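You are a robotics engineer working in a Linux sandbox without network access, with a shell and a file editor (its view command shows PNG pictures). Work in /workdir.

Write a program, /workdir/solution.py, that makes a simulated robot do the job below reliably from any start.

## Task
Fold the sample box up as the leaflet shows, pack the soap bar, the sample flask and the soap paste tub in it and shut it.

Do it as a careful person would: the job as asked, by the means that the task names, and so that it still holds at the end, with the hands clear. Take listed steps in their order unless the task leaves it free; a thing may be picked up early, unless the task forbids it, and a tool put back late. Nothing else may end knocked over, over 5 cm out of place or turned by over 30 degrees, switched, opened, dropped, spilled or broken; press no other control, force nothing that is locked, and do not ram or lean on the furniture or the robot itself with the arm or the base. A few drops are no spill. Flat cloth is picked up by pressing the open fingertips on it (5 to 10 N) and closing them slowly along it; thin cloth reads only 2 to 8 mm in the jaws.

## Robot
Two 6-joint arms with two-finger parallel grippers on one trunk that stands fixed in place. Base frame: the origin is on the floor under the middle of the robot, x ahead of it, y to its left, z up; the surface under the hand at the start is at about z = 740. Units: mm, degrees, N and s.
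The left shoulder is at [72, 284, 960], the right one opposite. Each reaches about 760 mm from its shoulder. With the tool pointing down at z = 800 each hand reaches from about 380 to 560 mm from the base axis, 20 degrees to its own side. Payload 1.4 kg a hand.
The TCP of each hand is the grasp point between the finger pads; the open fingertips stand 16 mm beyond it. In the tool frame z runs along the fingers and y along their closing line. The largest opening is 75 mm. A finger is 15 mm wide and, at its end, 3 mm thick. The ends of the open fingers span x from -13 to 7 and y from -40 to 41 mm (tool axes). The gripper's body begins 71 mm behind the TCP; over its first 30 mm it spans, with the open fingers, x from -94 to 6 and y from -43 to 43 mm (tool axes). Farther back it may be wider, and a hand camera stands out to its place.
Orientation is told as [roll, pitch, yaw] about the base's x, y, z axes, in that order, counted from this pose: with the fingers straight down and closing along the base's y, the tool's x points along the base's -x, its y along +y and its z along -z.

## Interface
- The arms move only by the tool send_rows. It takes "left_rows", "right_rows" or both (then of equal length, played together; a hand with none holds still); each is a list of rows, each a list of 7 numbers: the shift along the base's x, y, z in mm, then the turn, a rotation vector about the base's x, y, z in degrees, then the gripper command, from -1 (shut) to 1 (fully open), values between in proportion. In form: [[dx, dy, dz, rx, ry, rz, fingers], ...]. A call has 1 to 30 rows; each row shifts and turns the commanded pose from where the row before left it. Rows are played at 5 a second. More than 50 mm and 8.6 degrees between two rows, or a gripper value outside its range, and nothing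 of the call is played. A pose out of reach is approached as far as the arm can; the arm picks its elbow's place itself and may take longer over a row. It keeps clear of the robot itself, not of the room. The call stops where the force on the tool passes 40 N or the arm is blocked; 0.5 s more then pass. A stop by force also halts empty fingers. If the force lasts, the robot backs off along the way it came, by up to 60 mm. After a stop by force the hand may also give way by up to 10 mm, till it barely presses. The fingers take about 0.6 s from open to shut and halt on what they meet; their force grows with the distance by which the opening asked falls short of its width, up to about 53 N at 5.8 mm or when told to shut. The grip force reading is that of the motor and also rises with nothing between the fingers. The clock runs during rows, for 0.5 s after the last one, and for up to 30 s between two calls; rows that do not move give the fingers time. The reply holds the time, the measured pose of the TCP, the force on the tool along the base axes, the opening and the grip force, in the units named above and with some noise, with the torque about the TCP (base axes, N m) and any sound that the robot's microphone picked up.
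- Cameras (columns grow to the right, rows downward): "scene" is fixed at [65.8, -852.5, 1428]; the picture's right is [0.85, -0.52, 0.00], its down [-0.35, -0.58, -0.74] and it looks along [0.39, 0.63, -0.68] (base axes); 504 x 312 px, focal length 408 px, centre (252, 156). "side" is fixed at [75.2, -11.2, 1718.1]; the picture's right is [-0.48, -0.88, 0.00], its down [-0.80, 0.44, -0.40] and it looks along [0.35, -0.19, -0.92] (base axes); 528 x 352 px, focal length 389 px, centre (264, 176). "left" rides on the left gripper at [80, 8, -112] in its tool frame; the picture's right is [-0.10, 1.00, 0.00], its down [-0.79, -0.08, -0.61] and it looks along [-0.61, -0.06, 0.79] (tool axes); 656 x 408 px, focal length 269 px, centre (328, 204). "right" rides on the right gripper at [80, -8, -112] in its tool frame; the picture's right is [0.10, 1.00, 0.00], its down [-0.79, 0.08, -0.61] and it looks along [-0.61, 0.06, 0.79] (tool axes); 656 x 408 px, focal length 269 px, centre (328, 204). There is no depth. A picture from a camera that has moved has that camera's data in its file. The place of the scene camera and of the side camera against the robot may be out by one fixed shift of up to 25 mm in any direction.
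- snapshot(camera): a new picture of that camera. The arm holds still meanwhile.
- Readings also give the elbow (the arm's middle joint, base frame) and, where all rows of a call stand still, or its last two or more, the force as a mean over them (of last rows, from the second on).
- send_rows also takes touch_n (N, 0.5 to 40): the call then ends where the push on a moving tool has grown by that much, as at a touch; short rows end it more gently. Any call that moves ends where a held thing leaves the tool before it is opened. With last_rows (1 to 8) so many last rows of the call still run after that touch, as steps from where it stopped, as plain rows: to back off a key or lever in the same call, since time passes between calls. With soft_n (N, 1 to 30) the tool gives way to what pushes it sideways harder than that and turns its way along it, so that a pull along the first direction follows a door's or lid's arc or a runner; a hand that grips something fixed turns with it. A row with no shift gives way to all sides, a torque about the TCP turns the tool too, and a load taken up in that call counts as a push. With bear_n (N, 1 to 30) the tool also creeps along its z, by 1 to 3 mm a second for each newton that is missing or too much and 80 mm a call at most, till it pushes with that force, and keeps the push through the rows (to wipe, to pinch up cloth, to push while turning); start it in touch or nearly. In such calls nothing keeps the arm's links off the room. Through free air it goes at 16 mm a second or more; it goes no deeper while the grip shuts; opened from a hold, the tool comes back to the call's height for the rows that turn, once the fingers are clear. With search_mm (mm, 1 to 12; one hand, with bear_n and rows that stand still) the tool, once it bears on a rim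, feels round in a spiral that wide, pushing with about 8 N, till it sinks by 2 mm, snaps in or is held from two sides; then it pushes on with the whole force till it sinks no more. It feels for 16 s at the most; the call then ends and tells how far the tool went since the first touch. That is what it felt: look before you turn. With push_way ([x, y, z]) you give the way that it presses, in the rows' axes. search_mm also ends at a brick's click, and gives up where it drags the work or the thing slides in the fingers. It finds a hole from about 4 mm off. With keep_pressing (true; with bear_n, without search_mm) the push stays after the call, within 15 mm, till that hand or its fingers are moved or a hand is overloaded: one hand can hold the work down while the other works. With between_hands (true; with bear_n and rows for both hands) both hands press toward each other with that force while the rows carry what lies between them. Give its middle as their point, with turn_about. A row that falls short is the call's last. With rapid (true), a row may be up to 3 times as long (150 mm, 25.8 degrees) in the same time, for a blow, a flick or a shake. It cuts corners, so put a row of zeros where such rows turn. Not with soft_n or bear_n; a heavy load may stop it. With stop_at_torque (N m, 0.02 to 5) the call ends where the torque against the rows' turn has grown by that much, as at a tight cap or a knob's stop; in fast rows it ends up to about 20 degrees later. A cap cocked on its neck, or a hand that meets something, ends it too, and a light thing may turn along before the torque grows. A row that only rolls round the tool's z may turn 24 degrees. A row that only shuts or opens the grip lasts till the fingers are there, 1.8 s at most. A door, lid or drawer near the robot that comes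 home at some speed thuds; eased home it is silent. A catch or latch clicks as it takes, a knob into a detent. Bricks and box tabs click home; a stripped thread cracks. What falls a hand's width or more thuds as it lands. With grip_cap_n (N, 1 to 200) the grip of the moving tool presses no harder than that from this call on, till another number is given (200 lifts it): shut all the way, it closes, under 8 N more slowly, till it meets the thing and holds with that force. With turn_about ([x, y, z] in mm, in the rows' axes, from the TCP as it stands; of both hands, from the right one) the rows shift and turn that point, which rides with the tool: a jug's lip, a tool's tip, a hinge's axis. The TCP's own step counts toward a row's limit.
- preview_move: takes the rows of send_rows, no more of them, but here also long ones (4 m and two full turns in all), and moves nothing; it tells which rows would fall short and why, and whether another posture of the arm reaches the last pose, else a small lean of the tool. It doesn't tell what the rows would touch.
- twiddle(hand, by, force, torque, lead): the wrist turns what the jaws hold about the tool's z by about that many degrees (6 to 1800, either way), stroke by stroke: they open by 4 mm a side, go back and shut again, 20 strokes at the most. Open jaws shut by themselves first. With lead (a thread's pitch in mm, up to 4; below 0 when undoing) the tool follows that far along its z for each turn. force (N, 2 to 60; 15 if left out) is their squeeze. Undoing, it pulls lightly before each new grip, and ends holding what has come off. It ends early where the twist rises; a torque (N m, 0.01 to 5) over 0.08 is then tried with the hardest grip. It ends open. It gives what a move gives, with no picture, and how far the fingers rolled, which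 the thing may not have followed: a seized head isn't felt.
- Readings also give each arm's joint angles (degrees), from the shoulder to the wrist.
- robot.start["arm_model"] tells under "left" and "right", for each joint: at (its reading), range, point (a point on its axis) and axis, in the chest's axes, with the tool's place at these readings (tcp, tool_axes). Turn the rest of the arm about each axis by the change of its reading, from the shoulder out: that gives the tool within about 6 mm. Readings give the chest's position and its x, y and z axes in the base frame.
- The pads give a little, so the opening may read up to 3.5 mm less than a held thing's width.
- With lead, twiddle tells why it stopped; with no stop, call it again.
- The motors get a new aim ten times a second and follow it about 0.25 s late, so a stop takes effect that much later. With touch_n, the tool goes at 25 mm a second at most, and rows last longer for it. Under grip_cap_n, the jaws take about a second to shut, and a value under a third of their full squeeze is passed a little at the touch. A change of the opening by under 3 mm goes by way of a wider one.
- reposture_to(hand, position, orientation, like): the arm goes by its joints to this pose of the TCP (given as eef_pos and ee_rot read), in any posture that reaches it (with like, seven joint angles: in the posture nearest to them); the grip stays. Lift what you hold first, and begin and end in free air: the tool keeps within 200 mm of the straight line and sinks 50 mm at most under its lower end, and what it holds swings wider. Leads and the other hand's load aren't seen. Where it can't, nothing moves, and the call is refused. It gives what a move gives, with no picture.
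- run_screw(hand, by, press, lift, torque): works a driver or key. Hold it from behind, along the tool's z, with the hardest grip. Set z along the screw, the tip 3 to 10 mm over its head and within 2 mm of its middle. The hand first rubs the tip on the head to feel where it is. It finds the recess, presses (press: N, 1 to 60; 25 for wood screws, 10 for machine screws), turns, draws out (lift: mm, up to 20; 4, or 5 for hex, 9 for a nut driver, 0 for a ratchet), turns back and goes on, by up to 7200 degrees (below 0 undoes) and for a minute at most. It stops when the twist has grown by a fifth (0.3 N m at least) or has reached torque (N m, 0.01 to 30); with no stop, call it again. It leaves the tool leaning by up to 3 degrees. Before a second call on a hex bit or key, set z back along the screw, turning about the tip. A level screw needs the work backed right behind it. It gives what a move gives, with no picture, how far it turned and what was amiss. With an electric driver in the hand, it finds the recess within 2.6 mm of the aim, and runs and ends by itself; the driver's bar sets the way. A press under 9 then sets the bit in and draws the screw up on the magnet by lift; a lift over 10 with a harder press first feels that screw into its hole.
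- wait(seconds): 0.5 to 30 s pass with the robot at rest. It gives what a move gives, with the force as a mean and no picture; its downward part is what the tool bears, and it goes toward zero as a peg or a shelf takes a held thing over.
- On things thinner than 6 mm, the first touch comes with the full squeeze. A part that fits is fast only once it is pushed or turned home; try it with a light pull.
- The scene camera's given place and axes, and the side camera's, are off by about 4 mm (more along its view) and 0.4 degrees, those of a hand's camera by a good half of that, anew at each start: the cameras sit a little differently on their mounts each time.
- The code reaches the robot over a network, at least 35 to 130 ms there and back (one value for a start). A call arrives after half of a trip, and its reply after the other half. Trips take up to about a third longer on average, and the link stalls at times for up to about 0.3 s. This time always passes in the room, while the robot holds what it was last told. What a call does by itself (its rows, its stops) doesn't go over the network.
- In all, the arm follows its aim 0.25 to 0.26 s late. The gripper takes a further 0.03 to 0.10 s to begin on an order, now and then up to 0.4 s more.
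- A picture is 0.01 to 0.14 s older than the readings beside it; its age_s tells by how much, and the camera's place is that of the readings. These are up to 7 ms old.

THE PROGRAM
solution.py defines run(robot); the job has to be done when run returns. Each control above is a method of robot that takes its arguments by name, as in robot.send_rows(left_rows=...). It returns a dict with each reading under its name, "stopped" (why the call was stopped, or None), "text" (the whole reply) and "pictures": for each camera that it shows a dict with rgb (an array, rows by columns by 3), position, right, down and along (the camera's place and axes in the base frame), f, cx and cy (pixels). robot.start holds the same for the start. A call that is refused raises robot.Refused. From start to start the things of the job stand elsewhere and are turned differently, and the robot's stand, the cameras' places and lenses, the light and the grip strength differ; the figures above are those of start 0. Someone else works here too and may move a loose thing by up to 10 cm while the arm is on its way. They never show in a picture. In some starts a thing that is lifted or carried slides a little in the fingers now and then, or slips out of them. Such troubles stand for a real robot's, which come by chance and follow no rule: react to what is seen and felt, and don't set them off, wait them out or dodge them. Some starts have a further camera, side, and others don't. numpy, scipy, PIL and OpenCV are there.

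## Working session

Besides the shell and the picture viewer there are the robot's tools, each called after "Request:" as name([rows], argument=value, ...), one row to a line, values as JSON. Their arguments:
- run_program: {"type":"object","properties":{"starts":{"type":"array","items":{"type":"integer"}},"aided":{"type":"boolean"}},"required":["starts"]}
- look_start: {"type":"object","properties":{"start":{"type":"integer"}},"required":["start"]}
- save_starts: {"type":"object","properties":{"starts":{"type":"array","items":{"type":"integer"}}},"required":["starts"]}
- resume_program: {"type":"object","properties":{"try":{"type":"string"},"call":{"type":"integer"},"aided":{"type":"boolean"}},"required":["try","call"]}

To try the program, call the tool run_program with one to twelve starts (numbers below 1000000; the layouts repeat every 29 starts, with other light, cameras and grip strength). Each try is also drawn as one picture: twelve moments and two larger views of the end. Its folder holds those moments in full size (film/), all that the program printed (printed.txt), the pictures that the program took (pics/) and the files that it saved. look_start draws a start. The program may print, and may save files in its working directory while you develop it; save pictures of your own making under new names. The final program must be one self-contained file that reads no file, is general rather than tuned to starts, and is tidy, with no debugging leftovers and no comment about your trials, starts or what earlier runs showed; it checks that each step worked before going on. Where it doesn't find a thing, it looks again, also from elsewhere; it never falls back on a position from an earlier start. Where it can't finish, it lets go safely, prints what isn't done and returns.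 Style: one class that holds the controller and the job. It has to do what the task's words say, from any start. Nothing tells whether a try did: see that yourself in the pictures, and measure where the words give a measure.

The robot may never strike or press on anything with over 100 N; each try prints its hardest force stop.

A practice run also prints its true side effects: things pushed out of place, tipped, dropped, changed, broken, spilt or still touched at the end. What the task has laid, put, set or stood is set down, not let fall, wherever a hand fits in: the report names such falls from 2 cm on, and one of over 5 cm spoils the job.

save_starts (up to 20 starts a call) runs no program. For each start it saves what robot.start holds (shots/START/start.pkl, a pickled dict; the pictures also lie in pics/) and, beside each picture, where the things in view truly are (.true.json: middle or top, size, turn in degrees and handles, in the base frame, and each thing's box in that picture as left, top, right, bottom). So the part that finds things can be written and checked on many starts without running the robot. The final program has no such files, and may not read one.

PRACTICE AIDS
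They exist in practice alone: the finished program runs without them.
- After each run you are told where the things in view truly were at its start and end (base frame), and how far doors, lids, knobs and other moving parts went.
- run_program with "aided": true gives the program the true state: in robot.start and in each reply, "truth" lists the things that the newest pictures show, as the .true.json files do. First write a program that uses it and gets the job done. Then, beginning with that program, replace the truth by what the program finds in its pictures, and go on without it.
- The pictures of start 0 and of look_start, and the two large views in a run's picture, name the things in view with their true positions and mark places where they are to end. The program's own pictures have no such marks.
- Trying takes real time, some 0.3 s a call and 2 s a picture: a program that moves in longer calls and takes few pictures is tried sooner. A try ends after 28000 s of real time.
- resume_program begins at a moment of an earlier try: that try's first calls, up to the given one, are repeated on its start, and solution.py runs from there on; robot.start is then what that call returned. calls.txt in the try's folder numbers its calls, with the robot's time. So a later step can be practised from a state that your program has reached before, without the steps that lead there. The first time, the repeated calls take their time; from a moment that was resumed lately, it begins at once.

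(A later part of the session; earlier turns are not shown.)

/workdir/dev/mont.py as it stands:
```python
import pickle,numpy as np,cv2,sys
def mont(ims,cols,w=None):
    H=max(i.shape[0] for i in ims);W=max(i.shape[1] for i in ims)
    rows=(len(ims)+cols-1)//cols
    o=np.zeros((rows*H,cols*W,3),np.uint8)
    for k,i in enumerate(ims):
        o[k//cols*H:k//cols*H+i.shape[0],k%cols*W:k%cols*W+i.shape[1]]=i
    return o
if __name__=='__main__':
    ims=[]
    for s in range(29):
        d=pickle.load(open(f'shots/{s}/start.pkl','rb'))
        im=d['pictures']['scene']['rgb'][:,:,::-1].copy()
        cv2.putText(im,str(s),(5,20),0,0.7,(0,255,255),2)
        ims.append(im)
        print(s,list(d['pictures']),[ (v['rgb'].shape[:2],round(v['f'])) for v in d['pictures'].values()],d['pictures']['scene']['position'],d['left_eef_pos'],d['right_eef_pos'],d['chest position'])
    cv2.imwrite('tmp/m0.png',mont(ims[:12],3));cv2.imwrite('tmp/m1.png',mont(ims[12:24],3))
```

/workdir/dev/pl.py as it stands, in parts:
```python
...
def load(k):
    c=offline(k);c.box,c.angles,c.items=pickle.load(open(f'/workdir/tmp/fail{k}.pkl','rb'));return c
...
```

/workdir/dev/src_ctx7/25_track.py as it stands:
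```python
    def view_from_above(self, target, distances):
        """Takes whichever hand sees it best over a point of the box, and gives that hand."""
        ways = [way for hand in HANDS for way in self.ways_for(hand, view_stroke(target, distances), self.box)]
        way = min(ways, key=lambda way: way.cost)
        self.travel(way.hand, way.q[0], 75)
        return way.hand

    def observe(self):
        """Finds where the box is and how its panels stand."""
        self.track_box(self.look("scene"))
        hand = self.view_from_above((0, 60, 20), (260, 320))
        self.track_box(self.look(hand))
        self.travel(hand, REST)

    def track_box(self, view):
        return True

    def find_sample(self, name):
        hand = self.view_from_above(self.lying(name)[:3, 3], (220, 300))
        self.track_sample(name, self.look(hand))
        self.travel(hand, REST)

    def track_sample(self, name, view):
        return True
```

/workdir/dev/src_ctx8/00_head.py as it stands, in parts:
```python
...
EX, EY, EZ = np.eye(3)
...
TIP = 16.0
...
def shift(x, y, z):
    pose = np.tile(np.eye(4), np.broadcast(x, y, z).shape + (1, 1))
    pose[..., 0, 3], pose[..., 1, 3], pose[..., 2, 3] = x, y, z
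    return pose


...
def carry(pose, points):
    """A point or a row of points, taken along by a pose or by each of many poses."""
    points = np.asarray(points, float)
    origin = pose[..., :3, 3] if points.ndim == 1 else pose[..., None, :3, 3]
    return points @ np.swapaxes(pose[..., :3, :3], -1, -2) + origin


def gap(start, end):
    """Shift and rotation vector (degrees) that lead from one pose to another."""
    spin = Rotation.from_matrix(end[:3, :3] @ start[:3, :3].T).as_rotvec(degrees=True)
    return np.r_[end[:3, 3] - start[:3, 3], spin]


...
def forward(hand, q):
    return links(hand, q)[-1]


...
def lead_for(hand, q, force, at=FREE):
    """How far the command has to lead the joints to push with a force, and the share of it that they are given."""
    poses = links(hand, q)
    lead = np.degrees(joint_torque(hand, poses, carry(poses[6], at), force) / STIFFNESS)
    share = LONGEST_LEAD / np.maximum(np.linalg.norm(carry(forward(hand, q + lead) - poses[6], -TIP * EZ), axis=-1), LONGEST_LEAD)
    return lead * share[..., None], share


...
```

```bash
cd /workdir; cat src/20_calib.py src/25_track.py
```

```text
    # ---- the cameras

    def look(self, camera):
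        """A new picture, with the camera's pose as well as it is known."""
        view = dict(self.robot.snapshot(camera=camera)["pictures"][camera])
        if camera in HANDS:
            view["pose"] = self.tip(camera) @ self.arms[camera].mount
        else:
            view["pose"] = frame(np.c_[view["right"], view["down"], view["along"]], view["position"] + self.scene_shift)
        image = view["rgb"].astype(np.float32)
        if camera not in self.whites and self.box is not None:
            x, y = grid(range(-80, 81, 10), range(-120, 121, 10))
            colours = sample(image, project(view, view["pose"], carry(self.box, np.c_[x, y, 0 * x])), 0)
            self.whites[camera] = np.median(colours[colours[:, 0] >= np.percentile(colours[:, 0], 70)], 0)
        white = self.whites.get(camera, np.median(image[image.min(2) >= np.percentile(image.min(2), 80)], 0))
        view["image"] = image * (170 / np.maximum(white, 60))
        find_edges(view, finger_mask(view, self.arms[camera].mount, self.reading[camera + "_width"]) if camera in HANDS else 0)
        return view

    def find_mount(self, hand, views):
        """Finds how a camera sits on its hand from the silhouettes of the open fingers."""
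        shade = np.log(np.max([view["rgb"].max(2) for view in views], 0).astype(np.float32) + 5)
        ends = [(a * (1, side, 1), b * (1, side, 1), side) for side in (1, -1) for a, b in zip(FINGER, FINGER[1:])]
        points = np.array([a + (b - a) * t - TIP * EZ for a, b, _ in ends for t in np.linspace(0.2, 0.8, 6)])
        ways = np.repeat([unit(b - a) * side for a, b, side in ends], 6, 0)
        mount = self.arms[hand].mount

        def pixels(step, where=points):
            return project(views[0], nudge(mount, step), where)

        normals = unit(pixels(np.zeros(6), points + ways) - pixels(np.zeros(6)))[:, ::-1] * (-1, 1)
        trials = np.c_[np.mgrid[-8:9, -7:8, -8:9].reshape(3, -1).T, np.zeros((17 * 15 * 17, 3))]
        spots = project(views[0], mount, points - trials[:, None, :3])
        contrast = sample(shade, spots + 2 * normals, 0) - sample(shade, spots - 2 * normals, 0)
        step = trials[np.clip(contrast, -0.4, 0.4).sum(1).argmax()]
        across = np.arange(-3, 3.1, 0.5)
        for _ in range(3):
            values = np.exp(sample(shade, pixels(step)[:, None] + across[:, None] * normals[:, None], 0))
            rise = np.clip(np.diff(values), 1e-3, None) ** 2
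            found = pixels(step) + normals * (rise @ (across[1:] - 0.25) / rise.sum(1))[:, None]
            trust = np.clip((values[:, -1] / values[:, 0] - 1.2) * 2, 0, 1)
            step = least_squares(lambda s: np.r_[trust * ((pixels(s) - found) * normals).sum(1), s / (3, 3, 3, .1, .1, .1)],
                                 step, loss="soft_l1", f_scale=0.5).x
        self.arms[hand].mount = nudge(mount, step)

    @staticmethod
    def card_edges(view):
        """Pixels where pale card borders on the green mat, with normals toward the mat."""
        image = cv2.GaussianBlur(view["image"], (0, 0), 0.7)
        red = image[..., 0]
        slope = np.dstack([cv2.Sobel(red, -1, 1, 0), cv2.Sobel(red, -1, 0, 1)]) / 8
        steep = np.linalg.norm(slope, axis=2)
        rows, columns = np.nonzero(steep > 4)
        pixels, normals = np.c_[columns, rows][:32000].astype(float), -unit(slope[rows, columns])[:32000]
        before, here, after = sample(steep, pixels + np.array([-1, 0, 1])[:, None, None] * normals)
        inner, outer = sample(image, pixels + np.array([-3.5, 4.5])[:, None, None] * normals)
        keep = ((here >= before) & (here > after) & (inner[:, 0] > 1.35 * outer[:, 0]) & (inner.max(1) < 1.3 * inner.min(1))
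                & (outer[:, 1] * inner[:, 0] > 1.17 * outer[:, 0] * inner[:, 1])
                & (outer[:, 1] * inner[:, 2] > 1.05 * outer[:, 2] * inner[:, 1]))
        peak = 0.5 * (before - after)[keep] / (before - 2 * here + after)[keep]
        return pixels[keep] + peak[:, None] * normals[keep], normals[keep]

    def fit_blank(self, view, guess, reach):
        """A camera's pose against the flat blank, searched within a reach (mm) of the guess.

        Gives the pose, its information matrix and the length of the outline that was seen.
        """
        pixels, normals = self.card_edges(view)
        if len(pixels) < 60:
            return guess, np.zeros((6, 6)), 0
        pixels, normals = pixels[::len(pixels) // 900 + 1], normals[::len(pixels) // 900 + 1]
        points, outward = outline_points(1.5).swapaxes(0, 1)
        tree = cKDTree(np.c_[points[:, :2], 25 * outward[:, :2]])

        def laid(camera):
            spots = unproject(view, camera, pixels, CARD)[:, :2]
            along = unproject(view, camera, pixels + normals[:, ::-1] * (1, -1), CARD)[:, :2] - spots
            return spots, unit(along)[:, ::-1] * (1, -1)

        def refine(camera, gates):
            for gate in gates:
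                spots, ways = laid(camera)
                nearest = tree.query(np.c_[spots, 25 * ways])[1]
                close = ((np.linalg.norm(spots - points[nearest, :2], axis=1) < gate)
                         & ((ways * outward[nearest, :2]).sum(1) > 0.9))
                if close.sum() < 30:
                    return camera, np.zeros((6, 6)), 0
                edge, out = points[nearest[close]], outward[nearest[close]]
                edge[:, 2] -= 0.8 * CARD * (((camera[:3, 3] - edge) * out).sum(1) > 0)
                across = unit(project(view, camera, edge + np.cross(EZ, out)) - project(view, camera, edge))[:, ::-1] * (1, -1)

                def misfit(step):
                    moved = nudge(camera, step)
                    return np.r_[((project(view, moved, edge) - pixels[close]) * across).sum(1),
                                 gap(guess, moved) * gate / (60, 60, 60, 15, 15, 15)]

                result = least_squares(misfit, np.zeros(6), loss="cauchy", f_scale=gate / 3, max_nfev=8)
                camera = nudge(camera, result.x)
            seen = 6 * len(np.unique(nearest[close][np.abs(result.fun[:-6]) < 1] // 4))
            return camera, result.jac[:-6].T @ result.jac[:-6] * 300 / close.sum(), seen

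        spots, ways = (part[::4] for part in laid(guess))
        centre = np.r_[np.median(spots, 0), 0]
        offsets = np.mgrid[-reach:reach + 1:6, -reach:reach + 1:6].reshape(2, -1).T
        starts = []
        for yaw in np.arange(-(reach // 18), reach // 18 + 1) * 3:
            spin = shift(*centre) @ turn(EZ, yaw) @ shift(*-centre)
            trial = spots @ spin[:2, :2].T + spin[:2, 3] + offsets[:, None]
            facing = np.broadcast_to(25 * ways @ spin[:2, :2].T, trial.shape)
            cost = np.minimum(tree.query(np.dstack([trial, facing]), distance_upper_bound=16)[0], 16).mean(1)
            starts.append((cost.min(), shift(*offsets[cost.argmin()], 0) @ spin @ guess))
        starts = [guess] + [pose for _, pose in sorted(starts, key=lambda start: start[0])[:3]]
        return max((refine(pose, (22, 14, 9, 5, 3, 2)) for pose in starts), key=lambda fit: fit[2])

    def sight_blank(self, hand, view, reach):
        """Adds a hand camera's sight of the flat blank to the calibration."""
        arm, q = self.arms[hand], self.read_joints(hand)
        camera, information, seen = self.fit_blank(view, inverse(self.box) @ self.tip(hand) @ arm.mount, reach)
        if seen > 250:
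            spread = np.linalg.inv(information + 1e-6 * np.eye(6)) + np.diag([0.7, 0.7, 0.7, 0.15, 0.15, 0.15]) ** 2
            self.sightings.append(SimpleNamespace(hand=hand, q=q, terms=self.error_terms(hand, q, arm.play), camera=camera, view=view,
                                                  read=forward(hand, q)[:3, 3], weight=np.linalg.cholesky(np.linalg.inv(spread)).T))
            self.calibrate()

    def calibrate(self):
        """Fits both arms' errors (joints, then stand) and the blank's place to all sightings."""
        usual = np.r_[np.zeros(6), 0.1, 0.1, 0.5, 0.5, 0.2, 0.13, 0.04, 0.04, 0.12, 0.08, np.zeros(6)]
        scatter = np.r_[0.6, 1.5, 1.5, 3, 2, 2, 0.1, 0.15, 0.3, 0.3, np.full(6, 0.05), 15, 15, 10, 0.5, 0.7, 0.5]
        middle = np.array([350.0, 0, 800])
        start = np.concatenate([self.arms[hand].error for hand in HANDS] + [self.box_state()[:3]])

        def stand(error):
            return nudge(shift(*middle), error[16:]) @ shift(*-middle)

        def misfit(x):
            errors = dict(zip(HANDS, x[:44].reshape(2, 22)))
            parts = [(errors[hand] - usual) / scatter for hand in HANDS]
            for s in self.sightings:
                tip = stand(errors[s.hand]) @ forward(s.hand, s.q + s.terms @ errors[s.hand][:16])
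                camera = inverse(on_table(*x[44:])) @ tip @ self.arms[s.hand].mount
                parts += [s.weight @ gap(s.camera, camera), (tip[:3, 3] - s.read) / 15]
            return np.concatenate([*parts, (x - start)[44:] / 100])

        x = least_squares(misfit, start, loss="soft_l1", f_scale=2, max_nfev=10, x_scale="jac").x
        for hand, error in zip(HANDS, x[:44].reshape(2, 22)):
            arm, before = self.arms[hand], self.true_joints(hand)
            arm.error, arm.stand = error, stand(error)
            arm.aim = arm.aim + self.true_joints(hand) - before
        self.box = on_table(*x[44:])

    def circle_blank(self, hand):
        """Shows the blank to a hand's camera in postures as unlike as can be."""
        ways = self.ways_for(hand, view_stroke((0, -10, 0), (220, 280)), self.box)
        ways, used = [way for way in ways if way.cost < ways[0].cost + 1.6], []
        way = max(ways, key=lambda way: way.grip[2, 3] - 40 * way.cost, default=None)
        for _ in ways[:6]:
            self.travel(hand, way.q[0])
            view = self.look(hand)
            if not used:
                self.find_mount(hand, [view, self.robot.start["pictures"][hand]])
            self.sight_blank(hand, view, 18 if any(s.hand == hand for s in self.sightings) else 54)
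            used.append(way.q[0])
            way = max(ways, key=lambda way: np.linalg.norm((way.q - used) * (1, 1, 1, 1, 1.5, 0.7), axis=1).min())
        self.travel(hand, REST)

    def survey(self):
        """Finds the table and the blank, and calibrates both arms and the fixed camera on the blank while it lies still."""
        first = self.look("scene")
        self.room = furniture(on_table(*find_table([first])), 35)
        for hand in HANDS:
            self.travel(hand, REST, 75)
        scenes = [first, self.look("scene")]
        self.table = on_table(*find_table(scenes))
        self.room = furniture(self.table, 35)
        for _ in range(3):
            self.box, self.sightings = on_table(*find_blank(scenes[-1:], self.table)), []
            before = self.fit_blank(scenes[-1], inverse(self.box) @ first["pose"], 18)[0]
            for hand in HANDS:
                self.circle_blank(hand)
            scenes.append(self.look("scene"))
            camera, _, seen = self.fit_blank(scenes[-1], before, 18)
            if seen > 150 and len(self.sightings) > 5 and np.linalg.norm(np.subtract(*(
                    project(first, pose, np.array([-150 * EY, 250 * EY])) for pose in (before, camera)))) < 4:
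                break
        self.scene_shift = carry(self.box, 70 * EY) - carry(first["pose"] @ inverse(camera), 70 * EY)
        for view in scenes:
            view["pose"] = shift(*self.scene_shift) @ view["pose"]
        views = [dict(sighting.view, pose=self.box @ sighting.camera) for sighting in self.sightings] + scenes
        self.table = on_table(*find_table(views))
        self.room = furniture(self.table, 10)
        for view in scenes:
            self.spot_samples(view)
        for name in SAMPLES:
            if name not in self.items:
                with suppress(InterruptedError):
                    self.find_sample(name)

    # ---- keeping track

    def in_sight(self, hand, q, points):
        """Which points of the box a hand's camera sees past its fingers and the robot's body, and how near they are."""
        view, cameras = self.robot.start["pictures"][hand], self.pose_at(hand, q) @ self.arms[hand].mount
        points, eyes = carry(self.box, points), cameras[:, None, :3, 3]
        x, y, z = np.moveaxis(carry(inverse(cameras), points), -1, 0)
        past = points + (eyes - points) * (800 - points[:, 2:]) / (eyes - points)[..., 2:]
        seen = ((np.abs(x) * view["f"] < 0.92 * view["cx"] * z) & (np.abs(y) * view["f"] < 0.9 * view["cy"] * z)
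                & (y < 0.9 * np.maximum(np.abs(x) - 0.3 * z, 0) - 0.16 * z) & (np.minimum(past, 2 * past - points)[..., 0] > 165))
        return seen * np.interp(z, (150, 400), (1, 0.6)) * np.interp(unit(eyes - points)[..., 2], (0.4, 0.85), (0.3, 1))

    def view_of(self, points, weights, distances, least=0):
        """The picture of the hand that can see most of some points of the box, and which of them it shows."""
        stroke, choices = view_stroke(np.average(points, 0, weights), distances), []
        for hand in HANDS:
            if ways := self.ways_for(hand, stroke, self.box):
                sights = self.in_sight(hand, np.array([way.q[0] for way in ways]), points)
                choices += [(sight @ weights * (1 - way.cost / 15), way, sight) for way, sight in zip(ways, sights)]
        worth, way, sight = max(choices, key=lambda choice: choice[0], default=(0, None, None))
        if worth <= least:
            return [], False
        self.travel(way.hand, way.q[0], 75)
        view = self.look(way.hand)
        self.travel(way.hand, REST)
        return [view], sight > 0

    def box_state(self):
        return np.r_[self.box[:2, 3], heading(self.box), list(self.angles.values())]

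    def track_box(self, views, margins):
        """Fits the box to views, seeking it farther off where need be; gives how sure the fit is."""
        fixed = FRONT + SIDES if self.locked else ()
        margins, fits = {name: margins[name] for name in PANELS if name in margins and name not in fixed}, []
        for reach in (20, 112):
            if not fits or fits[0][1] < 0.6:
                fits.append(fit_box(views, self.box_state(), margins, reach))
        state, sure = max(fits, key=lambda fit: fit[1] + 0.15 * (fit is fits[0]))
        if sure > 0.35:
            self.put_box(on_table(*state[:3]))
            self.angles.update({name: angle for name, angle in zip(PANELS, state[3:]) if name not in fixed})
        return sure

    def observe(self, focus=()):
        """Finds where the box and the samples are and how the panels stand, most closely those in focus."""
        for wanted in (0.75, 0.5, 0):
            views, margins = [self.look("scene")], dict.fromkeys(focus, 12)
            self.track_box(views, dict.fromkeys(focus, 40))
            before, points = self.box, self.card_points()
            weights = np.repeat([1 / len(PANELS) + (name in focus) / max(len(focus), 1) for name in PANELS], len(points) // len(PANELS))
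            for least in (0, 0.13 * weights.sum()):
                view, shown = self.view_of(points, weights, (200, 260, 320), least)
                views, weights = views + view, np.where(shown, 0.05, 1) * weights
            sure = self.track_box(views, dict.fromkeys(SIDES + EARS + LID[2:], 40) | margins)
            if sure > wanted and np.linalg.norm(gap(before, self.box)) < 40:
                break
            focus = (*focus, "front wall", "back wall")
        for view in views:
            self.spot_samples(view)

    def sight_sample(self, name, view):
        """A sample's pose as a view shows it, and the share of its silhouette that bears this out."""
        fits = [fit_sample(name, view, patch) for patch in sample_patches(name, view, self.table)]
        pose, share = max(fits, key=lambda fit: fit[1], default=(np.eye(4), 0))
        turned = heading(inverse(pose) @ self.items.get(name, pose))
        return pose @ turn(EZ, turned if name == "soap paste tub" else 180 * round(turned / 180)), share

    def spot_samples(self, view):
        """Notes the samples that a view shows for the first time, or clearly in another place."""
        for name in SAMPLES:
            pose, share = self.sight_sample(name, view)
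            moved = np.linalg.norm(gap(self.items.get(name, np.eye(4)), pose))
            if share > 0.5 and moved > (np.linalg.norm((view["pose"] - pose)[:3, 3]) / 60 if share > 0.8 else 40):
                self.items[name] = pose

    def track_sample(self, name, view):
        pose, share = self.sight_sample(name, view)
        if share > 0.35:
            self.items[name] = pose
        return share > 0.35

    def find_sample(self, name):
        """Looks closely at a sample where it was last seen, then all over the mat."""
        x, y = grid((-330, -130), (-300, -100, -450, 150, 380))
        spots = [self.lying(name)[:3, 3]] if name in self.items else []
        for spot in spots + list(carry(inverse(self.box) @ self.table, np.c_[x, y, 0 * x])):
            for _ in range(2):
                views, _ = self.view_of(spot + 55 * COMPASS, np.ones(len(COMPASS)), (170, 220, 280, 340))
                for view in views:
                    self.spot_samples(view)
                if not views or not self.track_sample(name, views[0]):
                    break
                if np.linalg.norm(spot - (spot := self.lying(name)[:3, 3])) < 40:
                    return
        raise InterruptedError(f"the {name} is not to be seen")
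```

```bash
cd /workdir; cat dev/devtail.py dev/all.py dev/build.py dev/flow.py dev/sub.py dev/fs dev/st
```

```text
import pickle, time, os, sys
DRY=globals().get('DRY');MODE='guard'
np.set_printoptions(precision=1, suppress=True, linewidth=200)
SH={'inner wall':'iw','wall top':'wt','front wall':'fw','back wall':'bw','lid':'lid','lid flap':'flap','left side':'Ls','right side':'Rs','left front ear':'Lfe','right front ear':'Rfe','left back ear':'Lbe','right back ear':'Rbe','left lid wing':'Lw','right lid wing':'Rw'}
class Link:
    def __init__(s, robot, owner): s.r=robot; s.o=owner; s.start=robot.start; s.Refused=robot.Refused
    def __getattr__(s, name):
        def call(**k):
            try: r=getattr(s.r,name)(**k)
            except s.Refused as e: s.o.p('!! refused',name,str(e)[:150]);raise
            s.o.calls+=1
            if 'truth' in r:
                s.o.seen=r['truth']
                for t in r['truth']: s.o.T[t['name'].replace('sample box ','')]=t
            if r.get('stopped') or 'out of reach' in r['text']: s.o.p(s.o.calls,'stop',(r['stopped'] or '')[8:200],*[l[:150] for l in r['text'].split('\n') if 'reach' in l],*['w%.1f g%.0f'%(r[h+'_width'],r[h+'_gripper_force']) for h in HANDS],s.o.truth())
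            return r
        return call
class Dev(BoxPacker):
    def __init__(s, robot, state=None):
        s.calls=0; s.T={}; s.seen=robot.start.get('truth',[])
        for t in s.seen: s.T[t['name'].replace('sample box ','')]=t
        if state: s.__dict__.update(pickle.loads(state)); s.robot=Link(robot,s)
        else: super().__init__(Link(robot,s))
        s.log=open('log.txt','w')
        for a in s.arms.values(): a.__dict__.setdefault('load',np.zeros((0,3)));a.push=np.r_[a.push,0,0][:6]
    def p(s,*a): print(*a,file=s.log,flush=True)
    def mark(s,name):
        pickle.dump({k:v for k,v in s.__dict__.items() if k not in('robot','log','fit')},open(f'state_{name}.pkl','wb'))
        s.p('MARK',name,'call',s.calls)
    def truth(s):
        o=[]
        for t in s.seen:
            n=t['name'].replace('sample box ','')
            if n in SH and (abs(t['now'])>0.5 or (SH[n]+'=')[:3] in getattr(s,'told',{})): o.append('%s=%.0f'%(SH[n],t['now']+1e-3))
            if n in SAMPLES or 'leaflet' in n: o.append('%s(%d %d %d y%d t%d)'%(n[-3:],*t['centre'],t['yaw'],t['tilt']))
            if t['name']=='sample box': o.append('box(%d %d %d y%d t%d)'%(*t['centre'],t['yaw'],t['tilt']))
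        new=[x for x in sorted(o) if s.__dict__.setdefault('told',{}).get(x[:3])!=x];s.told.update({x[:3]:x for x in new})
        return ' '.join(new)
    def true_place(s):
        b=s.T['sample box'];return np.array([*b['centre'][:2],b['yaw']])
    def play(s,tracks,**k):
        for h,t in tracks.items():
            m=min(leeway(q) for q,*_ in t)
            if m<2: s.p('!! leeway',h,round(m),min((q for q,*_ in t),key=leeway))
            assert m>-5
        q0={h:s.read_joints(h) for h in tracks}
        try: return super().play(tracks,**k)
        finally:
            with open('moves.pk','ab') as f:
                for h in tracks: a=s.arms[h];pickle.dump((h,sys._getframe(1).f_code.co_name,q0[h],s.read_joints(h),joints_for(h,a.sent@shift(0,0,TIP)),a.way,a.push,a.aim-s.true_joints(h),len(tracks[h])),f)
            r=s.reading;B=inverse(s.box) if s.box is not None else np.eye(4)
            extra=[l for l in r['text'].split('\n') if not l.startswith(('left_','right_','chest','clock','left joints','right joints')) and 'mean' not in l and 'stops so far' not in l]
            s.p(s.calls,r['clock'],*['%s aim%s e%s F%s w%.1f g%.0f'%(h[0].upper(),(B@s.aim(h))[:3,3].round().astype(int),gap(B@s.aim(h),B@s.tip(h))[:3],(B[:3,:3]@r[h+'_ft_force']).round().astype(int),r[h+'_width'],r[h+'_gripper_force']) for h in tracks],*extra,s.truth())
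    def look(s,camera):
        v=super().look(camera)
        pickle.dump(dict({k:x for k,x in v.items() if k not in('image','mat','hidden','covered','plain','edges')},angles=s.angles,T=s.T,seen=s.seen,box=s.box,arms=s.arms,reading={k:x for k,x in s.reading.items() if k!='pictures'}),open('v%03d_%s.pkl'%(s.calls,camera),'wb'))
        v['file']='v%03d_%s.pkl'%(s.calls,camera);s.p(s.calls,'look',camera,s.truth())
        return v
    def find_mount(s,*a):
        if not DRY: super().find_mount(*a)
    def fit_blank(s,view,guess,reach):
        if DRY: return guess,0,0
        t=time.process_time();o=super().fit_blank(view,guess,reach);s.p('  fit_blank seen',o[2],gap(guess,o[0]),'%.1fs'%(time.process_time()-t));return o
    def calibrate(s):
        super().calibrate();s.p('  calib',s.box_state()[:3],*[s.arms[h].error[:6] for h in HANDS])
    def survey(s):
        super().survey()
        for x in s.sightings: del x.view
        s.scene_pose=1
        if s.T: s.off=s.box@inverse(on_table(*s.true_place()))
        s.p('  survey',s.scene_shift,gap(np.eye(4),s.table),list(s.items))
    def compare(s,tag,guard):
        if not s.T or not hasattr(s,'off'): return s.p('  vis',tag,s.box_state().round().astype(int),*[s.lying(n)[:3,3].round() for n in s.items])
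        B=s.off@on_table(*s.true_place());e=gap(np.eye(4),inverse(B)@s.box)[[0,1,5]]
        t={n:s.T[n]['now'] if n in s.T and not(s.locked and n in FRONT+SIDES) else s.angles[n] for n in PANELS};d={n:s.angles[n]-t[n] for n in PANELS}
        d['inner wall']+=d.pop('wall top')+d['front wall'];d['lid']+=d['back wall']
        it={n:(s.items[n][:3,3]-carry(s.off,s.T[n]['centre'])) for n in s.items if n in s.T}
        bad=guard and (np.abs(e).max()>9 or max(map(abs,d.values()))>13)
        s.p('!! vision' if bad else '  vis',tag,e,*['%s=%.0f(%.0f)'%(SH[n],s.angles[n],t[n]) for n in d if guard and abs(d[n])>3],*['%s%s'%(n[-3:],x.round()) for n,x in it.items() if guard and np.abs(x).max()>8])
        if bad and MODE=='guard': s.put_box(B);s.angles.update(t)
    def observe(s,*a):
        t=time.process_time();super().observe(*a);s.compare('obs %.0fs'%(time.process_time()-t),1)
    def check_box(s,w):
        try: super().check_box(w)
        finally: s.compare('chk',0)
    def track_box(s,views,m):
        pickle.dump(([v['file'] for v in views],s.box_state(),m,s.locked),open('tracks.pk','ab'))
        q=super().track_box(views,m);s.p('  sure %.2f'%q,len(views));return q
    def track_sample(s,name,view):
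        P,q=s.sight_sample(name,view);s.p('  sample',name,'%.2f'%q,P[:3,3]-carry(getattr(s,'off',np.eye(4)),s.T[name]['centre']) if name in s.T else '')
        return super().track_sample(name,view)
    def transfer(s,n,w): show(s,w);super().transfer(n,w)
    def prepare(s,*a,**k):
        t=time.process_time();w=super().prepare(*a,**k);show(s,w);return w
    def slide_box(s,t):
        s.p('=to',gap(np.eye(4),inverse(s.table)@t[-1])[[0,1,5]].round());super().slide_box(t)
    def check_card(s,h):
        if not DRY: super().check_card(h)
    def attempt(s,words,method,arguments):
        s.n=getattr(s,'n',0)+1;s.p('== STEP',s.n,words);t=time.process_time()
        def m(*a):
            try: method(*a)
            except InterruptedError as e: s.p('!! failed',e);raise
        super().attempt(words,m,arguments);s.mark(str(s.n));s.p('cpu %.0f'%(time.process_time()-t))
        s.tr=getattr(s,'tr',[])+[words]
        if s.n>=globals().get('LAST',99) or s.tr.count(words)>=globals().get('MAXTRY',4)+('ear' in words) or time.time()>BUILT+globals().get('MINUTES',55)*60: raise SystemExit
def retruth(c):
    if not hasattr(c,'off'): c.off=c.box@inverse(on_table(*c.true_place()))
    c.box=c.off@on_table(*c.true_place())

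def trueroom(c):
    for n in ('soap bar','sample flask','soap paste tub'):
        if n in c.T:
            t=c.T[n];c.items[n]=getattr(c,'off',np.eye(4))@shift(*t['centre'])@turn(EZ,t['yaw'])
def show(c,w):
    for x in (w,getattr(w,'hold',None)):
        if x: R=(x.base@x.grip);c.p('  way',x.hand,'cost %.2f'%x.cost,'base',x.base[:3,3],'z',R[:3,2],'x',R[:3,0])
def setroom(c,tb):
    P=c.table=on_table(*tb)
    c.room=furniture(P,10)
def trueangles(c):
    for n in PANELS:
        if n in c.T: c.angles[n]=c.T[n]['now']
def run(robot):
    if time.time()>BUILT+900 and not STATE: return print('late')
    c=Dev(robot,STATE)
    if STATE: c.survey=lambda:None
    t=time.time()
    try: c.work()
    except SystemExit: pass
    finally: c.p('END began %.0f real %.0f cpu %.0f'%(t-BUILT,time.time()-t,time.process_time()))
import sys,glob,base64,zlib,pickle
src=''.join(open(f).read() for f in sorted(glob.glob('/workdir/src/[0-8]*.py')))
if len(sys.argv)>1:
    src+=open('/workdir/dev/devtail.py').read()
    st=None;src+='\nBUILT=%d\n'%__import__('time').time()
    if len(sys.argv)>2:
        d=pickle.load(open(f'/workdir/runs/{sys.argv[2]}/state_{sys.argv[3]}.pkl','rb'));d['reading'].pop('pictures',None)
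        print('resume call',d['calls']);st=base64.b64encode(zlib.compress(pickle.dumps(d)))
    src+='\nimport base64,zlib\nSTATE=%s\n'%('zlib.decompress(base64.b64decode(%r))'%st if st else None)
    src+=open(f'/workdir/dev/{sys.argv[1]}.py').read()
else: src+=open('/workdir/src/90_run.py').read()
open('/workdir/solution.py','w').write(src)
compile(src,'solution.py','exec')
# offline planning of the whole flow: python3 dev/flow.py k k k
import os;os.environ["OMP_NUM_THREADS"]=os.environ["OPENBLAS_NUM_THREADS"]="1"
exec(open('/workdir/dev/lib.py').read())
from multiprocessing import Pool
class Fake(BoxPacker):
    def play(s,tracks,**k):
        names=[sys._getframe(i).f_code.co_name for i in (1,2,3,4)]
        for h,t in tracks.items():
            m=min(leeway(q) for q,*_ in t)
            if m<0: s.out.append('LEE%d(%s)'%(m,[f for f in names if f not in('go','move','follow','grip')][0]))
            a=s.arms[h];a.aim,a.width,a.push=t[-1]
            if 'lift' in names: s.reading[h+'_width']=a.width+12 if names[0]=='grip' else s.reading[h+'_width']
            else: s.reading[h+'_width']=a.width+(9 if 'roll_front' in names else 40 if len(a.load) or k.get('grip_cap_n')==40 else 0)
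        return True
    def true_joints(s,h): return s.arms[h].aim
    def note(s,r): pass
    def look(s,c): pass
    def survey(s): pass
    def observe(s,*a): pass
    def check_box(s,w): pass
    def find_sample(s,n): pass
    def track_sample(s,*v): return True
    def check_card(s,h): pass
    def prepare(s,*a,**k):
        w=super().prepare(*a,**k);s.out.append('%s%.1f'%(w.hand[0],w.cost));return w
    def transfer(s,n,w): s.out.append('%s%.1f'%(w.hand[0],w.cost));super().transfer(n,w)
    def slide_box(s,t):
        s.out.append('>(%d,%d,%d)'%tuple(gap(np.eye(4),inverse(s.table)@t[-1])[[0,1,5]].round()));super().slide_box(t)
    def attempt(s,words,method,arguments):
        s.out.append('| '+(SH.get(method.args[0],method.args[0][-3:]) if hasattr(method,'args') else method.__name__))
        try: method()
        except InterruptedError as e: s.out.append('FAIL '+str(e));raise
        s.withdraw()
def f(k):
    c=offline(k);c.__class__=Fake;c.out=[];c.clicks=2;c.robot.wait=lambda **k:0;t=time.time()
    try: c.work()
    except InterruptedError: pickle.dump((c.box,c.angles,c.items),open(f'/workdir/tmp/fail{k}.pkl','wb'))
    return '%d (%d) %.0fs '%(k,TB[k][2],time.time()-t)+' '.join(c.out)
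if __name__=='__main__':
  with Pool(2) as p:
    for l in p.imap(f,[int(a) for a in sys.argv[1:]] or range(29)): print(l,flush=True)
def sub(f,a,b):
    f='/workdir/'+(f if '/' in f else __import__('glob').glob('src/'+f+'*',root_dir='/workdir')[0])
    s=open(f).read();assert s.count(a)==1,(f,s.count(a),a);open(f,'w').write(s.replace(a,b))
def cut(f,a,b,new):
    f=f if '/' in f else __import__('glob').glob('/workdir/src/'+f+'*')[0];s=open(f).read();i=s.index(a);j=s.index(b,i) if b else len(s);open(f,'w').write(s[:i]+new+s[j:])
#!/bin/bash
cd /workdir; timeout 570 python3 dev/flow.py "$@" 2>&1| grep -v "^The box" > tmp/flow.txt; awk '{n=gsub(/>\(/,">("); s=$0; if (s ~ /FAIL|LEE|Not |Error/) print "\n",$1,$2,$3,n,substr(s,length(s)-130); else printf "%s ok(%d %s) ", $1,n,$3}' tmp/flow.txt
#!/bin/bash
# dev/st run_start step [last] : log of one step
awk -v a="$2" -v b="${3:-$2}" '$0~"^== STEP "a" "{f=1} f{print} $0~"^MARK "b" "{exit}' /workdir/runs/$1/log.txt | sed "s/  */ /g;s/\[ /[/g;s/ \]/]/g;s/ aim//" | grep -vE "look|^cpu" | awk '/^[0-9]+ [0-9.]+ /{$2=""}{print}'| cut -c1-${W:-150}
```

```bash
cd /workdir; cat dev/l1.py; cat dev/lib.py; cat tmp/a.py; ls runs | tail -22
```

```text
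def trial(c,name,way,bias,rebase,cap=19):
    self=c
    length, outward = PANELS[name][4], np.sign(way.grip[1, 1]) * EY
    self.approach(way, lift_pose(-3, length, 25), length + 18)
    a0=c.T[name]['now']
    self.press(way, lift_pose(-3.5+bias, length, 1), 10, at=-16 * outward)
    self.grip(way.hand, length + 4, grip_cap_n=200)
    sink=0
    if rebase: sink=min(0,self.reached(way)[2,3]-2)
    self.go(way, lift_pose(-2.5+bias, length, 1+sink), push=-PRESS * EZ, at=-12 * outward)
    self.grip(way.hand, length - 16, grip_cap_n=cap)
    w0=width = self.reading[way.hand + "_width"];F=self.reading[way.hand+'_ft_force'][2];t0=np.degrees(self.reached(way)[2,1])
    self.go(way, lift_pose(0, width, -1+sink),lift_pose(3, width, -1+sink), push=-PRESS * EZ, at=-width / 2 * outward, speed=30)
    w,g=self.reading[way.hand + "_width"],self.reading[way.hand + "_gripper_force"];a1=c.T[name]['now']
    c.p('TRIAL',SH[name],'bias',bias,'reb',rebase,'OK ' if g>8 and w>length-9 else 'BAD','a %.1f>%.1f w %.1f>%.1f F%.0f t0 %.1f t1 %.1f'%(a0,a1,w0-length,w-length,F,t0,np.degrees(self.reached(way)[2,1])))
    self.go(way, lift_pose(-5+bias, width, 1+sink), push=-10 * EZ, at=10 * outward, speed=30)
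    self.go(way)
    self.grip(way.hand, length + 10, grip_cap_n=200)
    self.go(way, lift_pose(-3, length, 25))
def run(robot):
    c=Dev(robot,STATE);c.survey();c.observe();L=[]
    for name in SIDES+WINGS+('lid flap',):
        for h in HANDS:
            for w in c.ways_for(h,c.lift_stroke(name,0),c.box)[:12]:
                A=c.place_of(w,np.eye(4));far=np.sign(w.grip[1,1])*A[:2,1]@unit(A[:2,3]-(60,300*SIGN[h]))
                if w.cost<3.5: L.append((far-w.cost/10,far,name,w))
    _,far,name,w=max(L,key=lambda x:x[0]);c.p('FAR',round(far,2),name,w.hand,round(w.cost,1))
    for bias,reb in ((0,0),(0,1),(-1.5,0),(-3,0),(-1.5,1),(-3,1),(-4.5,1),(0,0),(1.5,1)):
        try: trial(c,name,w,bias,reb)
        except InterruptedError as e: c.p('!!',e);c.withdraw();c.observe()
    c.withdraw()
import sys,pickle,glob,time,os;sys.path.insert(0,'/workdir/dev')
exec(compile(''.join(open(f).read() for f in sorted(glob.glob('/workdir/src/[0-8]*.py'))),'src','exec'))
open('/workdir/src','r') if 0 else None
from mont import mont
np.set_printoptions(precision=1, suppress=True, linewidth=200)
TR=pickle.load(open('/workdir/dev/true.pkl','rb'))
def startviews(k):
    st=pickle.load(open(f'/workdir/shots/{k}/start.pkl','rb'))
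    return st,{n:dict(v,image=v['rgb'].astype(np.float32),pose=frame(np.c_[v["right"],v["down"],v["along"]],v["position"])) for n,v in st['pictures'].items()}
exec(open('/workdir/dev/devtail.py').read())
TB=pickle.load(open('/workdir/dev/tables.pkl','rb'))
def offline(k):
    st=pickle.load(open(f'/workdir/shots/{k}/start.pkl','rb'))
    c=BoxPacker(SimpleNamespace(start=st));c.T=dict(TR[k][3]);c.T.pop('box folding leaflet',0);trueroom(c);setroom(c,TB[k]);c.box=on_table(*TR[k][:3])
    for a in c.arms.values(): a.aim=REST
    return c
def loadstate(d,m):
    c=BoxPacker.__new__(BoxPacker);c.__dict__.update(pickle.load(open(f'/workdir/runs/{d}/state_{m}.pkl','rb')));return c
_W={}
def loadview(f):
    d=os.path.dirname(f)
    if d not in _W: _W[d]=pickle.load(open(max(glob.glob(d+'/state_*.pkl'),key=os.path.getmtime),'rb'))
    v=pickle.load(open(f,'rb'));cam=f[:-4].split('_')[-1];v['cam']=cam;v['state']=_W[d]
    v['image']=v['rgb'].astype(np.float32)*(170/np.maximum(_W[d]['whites'].get(cam,np.array([170,170,170],np.float32)),60));return v
exec(open('dev/lib.py').read())
def moves(d):
    f=open(f'runs/{d}/moves.pk','rb');o=[]
    while 1:
        try:o.append(pickle.load(f))
        except EOFError: return o
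M=moves('085_start23');h,fn,q0,q1,qs,way,push,err,n=M[324];q=q1+err
m=qs-lead_for(h,q,-3*EZ)[0]+lead_for(h,q,-20*EZ)[0]
g=gap(forward(h,M[325][3])@shift(0,0,-TIP),forward(h,m)@shift(0,0,-TIP));print(g,np.linalg.norm(g[:3]),np.linalg.norm(g[3:]))
# travel in 3
v=pickle.load(open('runs/085_start3/v867_right.pkl','rb'));c=loadstate('085_start3','26');c.box=v['box'];c.angles=v['angles'];c.arms=v['arms'];c.reading=v['reading']
M=moves('085_start3')
i=[i for i,m in enumerate(M) if m[0]=='left' and m[1]=='swing' and np.abs((inverse(c.box)@c.pose_at('left',m[3]+m[7]))[:3,3]-(0,285,51)).max()<4][0]
goal=M[i][3]+M[i][7];c.arms['right'].aim=M[i-1][3]
def sw(h,stops,w):
    print(np.array([c.arms[h].aim]+stops))
    for a,b in zip([c.arms[h].aim]+stops,stops):
        q=np.linspace(a,b,12);T=forward(h,q)
        print(np.minimum(clearance(arm_balls(h,q,0),c.loose_blocks(c.box)),clearance(tip_balls(T,0),c.loose_blocks(c.box))).round(),(inverse(c.box)@T)[::3,:3,3].round().tolist())
c.swing=sw;c.travel('left',goal,0)
084_start17
084_start2
084_start23
084_start3
085_start0
085_start1
085_start11
085_start13
085_start17
085_start18
085_start2
085_start23
085_start3
085_start4
086_start0
086_start17
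086_start18
086_start3
086_start34
086_start39
086_start4
086_start46
```

```bash
cd /workdir; cat > tmp/b.py <<'E'
exec(open('dev/lib.py').read())
def moves(d):
    f=open(f'{d}/moves.pk','rb');o=[]
    while 1:
        try:o.append(pickle.load(f))
        except EOFError: return o
L=[]
for d in glob.glob('runs/08[3456]*'):
    if not os.path.exists(d+'/moves.pk'): continue
    for i,(h,fn,q0,q1,qs,way,push,err,n) in enumerate(moves(d)):
        g=gap(forward(h,q1)@shift(0,0,-TIP),forward(h,qs)@shift(0,0,-TIP))
        L.append((np.linalg.norm(g[:3]),np.linalg.norm(g[3:]),d[5:],i,fn,push[:3].round(0),np.linalg.norm(carry(forward(h,q1+lead_for(h,q1,push[:3],push[3:])[0])-forward(h,q1),-TIP*EZ))))
L.sort(key=lambda x:-x[0])
for x in L[:14]: print(x)
L.sort(key=lambda x:-x[1])
for x in L[:5]: print(x)
E
python3 tmp/b.py; grep -h " stop " runs/08[3456]*/log.txt | cut -c1-200
```

```text
330 stop in row 2 (right hand): the held thing left the tool; t w0.0 g39 w0.0 g42 Rfe=88 Rs=84
342 stop in row 5 (right hand): the held thing left the tool; t w0.0 g39 w0.3 g42 Rfe=85 Rs=82 box(412 -81 741 y-10 t0)
351 stop in row 2 (right hand): the held thing left the tool; t w0.0 g39 w0.0 g41 Rfe=92 Rs=92 box(413 -81 741 y-9 t0)
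481 stop in row 5 (left hand): the arm was blocked (hand on som w0.1 g39 w74.9 g0 box(350 -284 741 y0 t0)
507 stop in row 5 (left hand): the arm was blocked (hand on som w0.1 g39 w74.5 g0 
181 stop  left hand out of reach, approached as far as the arm can: row 14 (row 14: the arm would meet the robot's body; short by 10.0 mm and 4.0 degrees) w35.5 g0 w30.4 g0 
190 stop  left hand out of reach, approached as far as the arm can: row 14 (row 14: the arm would meet the robot's body; short by 12.0 mm and 4.0 degrees) w35.3 g0 w30.4 g0 
199 stop  left hand out of reach, approached as far as the arm can: row 14 (row 14: the arm would meet the robot's body; short by 11.0 mm and 4.0 degrees) w35.6 g0 w30.4 g0 
326 stop in row 1 (left hand): the arm was blocked; the command w8.8 g52 w0.0 g38 Lfe=90 Rfe=90 box(437 68 742 y156 t0) fw=90 iw=90 wt=91
480 stop  left hand out of reach, approached as far as the arm can: row 15 (row 15: the arm would meet the robot's body; short by 6.0 mm and 2.0 degrees) w53.9 g0 w0.0 g38 
489 stop  left hand out of reach, approached as far as the arm can: row 15 (row 15: the arm would meet the robot's body; short by 6.0 mm and 2.0 degrees) w53.8 g0 w0.0 g38 
499 stop  left hand out of reach, approached as far as the arm can: row 15 (row 15: the arm would meet the robot's body; short by 5.0 mm and 2.0 degrees) w53.9 g0 w0.0 g38 
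297 stop in row 10 (right hand): the held thing left the tool;  w0.1 g35 w48.4 g2 Lfe=92 Ls=84 Rfe=92 Rs=84 fw=88 iw=52 wt=55
300 stop in row 5 (left hand): the arm was blocked; the command w0.1 g35 w48.4 g2 
310 stop in row 2 (right hand): the held thing left the tool; t w0.1 g35 w13.1 g2 iw=108
375 stop in row 13 (left hand): the arm was blocked (hand on so w47.9 g0 w30.4 g0 Rfe=88 box(342 216 742 y80 t0) fw=0 iw=-1 wt=5
397 stop in row 13 (left hand): the arm was blocked (hand on so w48.0 g0 w30.4 g0 Ls=87 Rbe=89 box(333 215 742 y81 t0) iw=3 wt=6
420 stop in row 13 (left hand): the arm was blocked (hand on so w47.2 g0 w30.4 g0 Lfe=81 box(321 216 742 y82 t0) fw=-2 iw=11 wt=4
47 stop in row 13 (left hand): the arm was blocked (hand on so w39.7 g0 w75.2 g0 Rs=20
324 stop in row 10 (left hand): the held thing left the tool; the commanded pose is now the measured one w36.5 g5 w0.0 g41 Ls=85 Rs=85 iw=118 wt=22
310 stop in row 1 (right hand): the force on the tool passed its limit at 40 N (the readings are from after the stop); the commanded pose is now the measured one w74.5 g0 w40.6 g0 Rfe=85 Rs=92 box(363
606 stop in row 9 (right hand): the force on the tool passed its limit at 44 N (the readings are from after the stop); the commanded pose is now the measured one w2.5 g30 w0.0 g0 Rw=83 box(317 65 761 
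609 stop in row 5 (right hand): the arm was blocked; the commanded pose is now the measured one w2.4 g31 w0.0 g0 box(317 66 758 y26 t9)
701 stop in row 4 (left hand): the held thing left the tool; the commanded pose is now the measured one w0.0 g46 w0.0 g0 Rbe=88 ask(519 -177 750 y104 t0) box(447 -61 741 y24 t0) flap=12 lid=-1
771 stop in row 10 (right hand): the force on the tool passed its limit at 40 N (the readings are from after the stop); the commanded pose is now the measured one w2.3 g26 w0.0 g0 Rw=79 box(315 62 756
777 stop in row 1 (right hand): the force on the tool passed its limit at 40 N (the readings are from after the stop); the commanded pose is now the measured one w30.3 g0 w0.0 g0 box(308 51 741 y23 t0
324 stop in row 13 (left hand): the held thing left the tool; the commanded pose is now the measured one w13.0 g4 w0.2 g37 box(420 95 741 y156 t0) fw=90 iw=121 wt=54
556 stop in row 10 (right hand): the force on the tool passed its limit at 40 N (the readings are from after the stop); the commanded pose is now the measured one w2.4 g27 w0.0 g0 Rw=98 box(349 36 744
54 stop in row 1 (left hand): the arm was blocked (hand on something outside); the commanded pose is now the measured one w39.4 g0 w75.1 g0 
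320 stop in row 10 (right hand): the held thing left the tool; the commanded pose is now the measured one w0.1 g43 w36.8 g3 Ls=85 Rs=85 fw=89 iw=113 wt=26
321 stop (right hand): the held thing left the tool; the commanded pose is now the measured one w0.1 g43 w39.1 g1 iw=115 wt=22
434 stop in row 10 (left hand): the held thing left the tool; the commanded pose is now the measured one w36.4 g2 w0.0 g39 Ls=84 Rs=84 fw=89 iw=112 wt=24
437 stop in row 5 (right hand): the arm was blocked; the commanded pose is now the measured one w36.2 g2 w0.0 g39 Ls=85 Rs=85 iw=114 wt=22
452 stop in row 10 (left hand): the held thing left the tool; the commanded pose is now the measured one w36.1 g4 w0.0 g40 Ls=85 Rs=85 iw=119 wt=17
455 stop in row 5 (right hand): the arm was blocked (hand on something outside); the commanded pose is now the measured one w36.0 g2 w0.0 g41 iw=121 wt=15
519 stop  left hand out of reach, approached as far as the arm can: row 1 (row 1: the arm can't take that pose from this posture; short by 0.0 mm and 4.0 degree w30.3 g0 w0.0 g40 Lw=84 box(317 374 742
724 stop in row 5 (right hand): the arm was blocked (hand on something outside); the commanded pose is now the measured one w74.9 g0 w0.0 g40 
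427 stop  right hand out of reach, approached as far as the arm can: row 1 (row 1: the arm can't take that pose from this posture; short by 0.0 mm and 4.0 degre w0.0 g40 w13.6 g4 wt=50
432 stop in row 4 (right hand): the held thing left the tool; the commanded pose is now the measured one w0.0 g40 w13.5 g3 iw=120 wt=53
293 stop in row 4 (right hand): the held thing left the tool; the commanded pose is now the measured one w0.0 g40 w13.1 g2 iw=120 wt=53
786 stop in row 5 (left hand): the arm was blocked (hand on something outside); the commanded pose is now the measured one w0.0 g40 w45.3 g0 Lbe=99 Rbe=96 ask(417 -139 753 y-38 t0) bar(344 -149 754 y-
167 stop  left hand out of reach, approached as far as the arm can: row 15 (row 15: joint 4 at its end (1 is at the shoulder); short by 21.0 mm and 7.0 degrees) w58.8 g0 w75.1 g0 
87 stop in row 1 (left hand): the force on the tool passed its limit at 40 N (the readings are from after the stop); the commanded pose is now the measured one w40.3 g0 w75.0 g0 box(456 -94 742 y1 t0)
115 stop in row 1 (left hand): the force on the tool passed its limit at 40 N (the readings are from after the stop); the commanded pose is now the measured one w38.9 g0 w75.0 g0 box(454 -87 742 y1 t0
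110 stop  left hand out of reach, approached as far as the arm can: row 1 (row 1: the arm can't take that pose from this posture; short by 0.0 mm and 4.0 degree w58.5 g0 w75.5 g0 
125 stop  left hand out of reach, approached as far as the arm can: row 1 (row 1: the arm can't take that pose from this posture; short by 0.0 mm and 3.0 degree w58.9 g0 w75.5 g0 
153 stop  left hand out of reach, approached as far as the arm can: row 1 (row 1: the arm can't take that pose from this posture; short by 0.0 mm and 4.0 degree w59.1 g0 w75.5 g0 Traceback (most recent call last):
  File "/workdir/tmp/b.py", line 12, in <module>
    L.append((np.linalg.norm(g[:3]),np.linalg.norm(g[3:]),d[5:],i,fn,push[:3].round(0),np.linalg.norm(carry(forward(h,q1+lead_for(h,q1,push[:3],push[3:])[0])-forward(h,q1),-TIP*EZ))))
                                                                                                                         ~~~~~~~~^^^^^^^^^^^^^^^^^^^^^^^^
  File "src", line 197, in lead_for
  File "src", line 124, in carry
ValueError: matmul: Input operand 1 has a mismatch in its core dimension 0, with gufunc signature (n?,k),(k,m?)->(n?,m?) (size 3 is different from 1)
```

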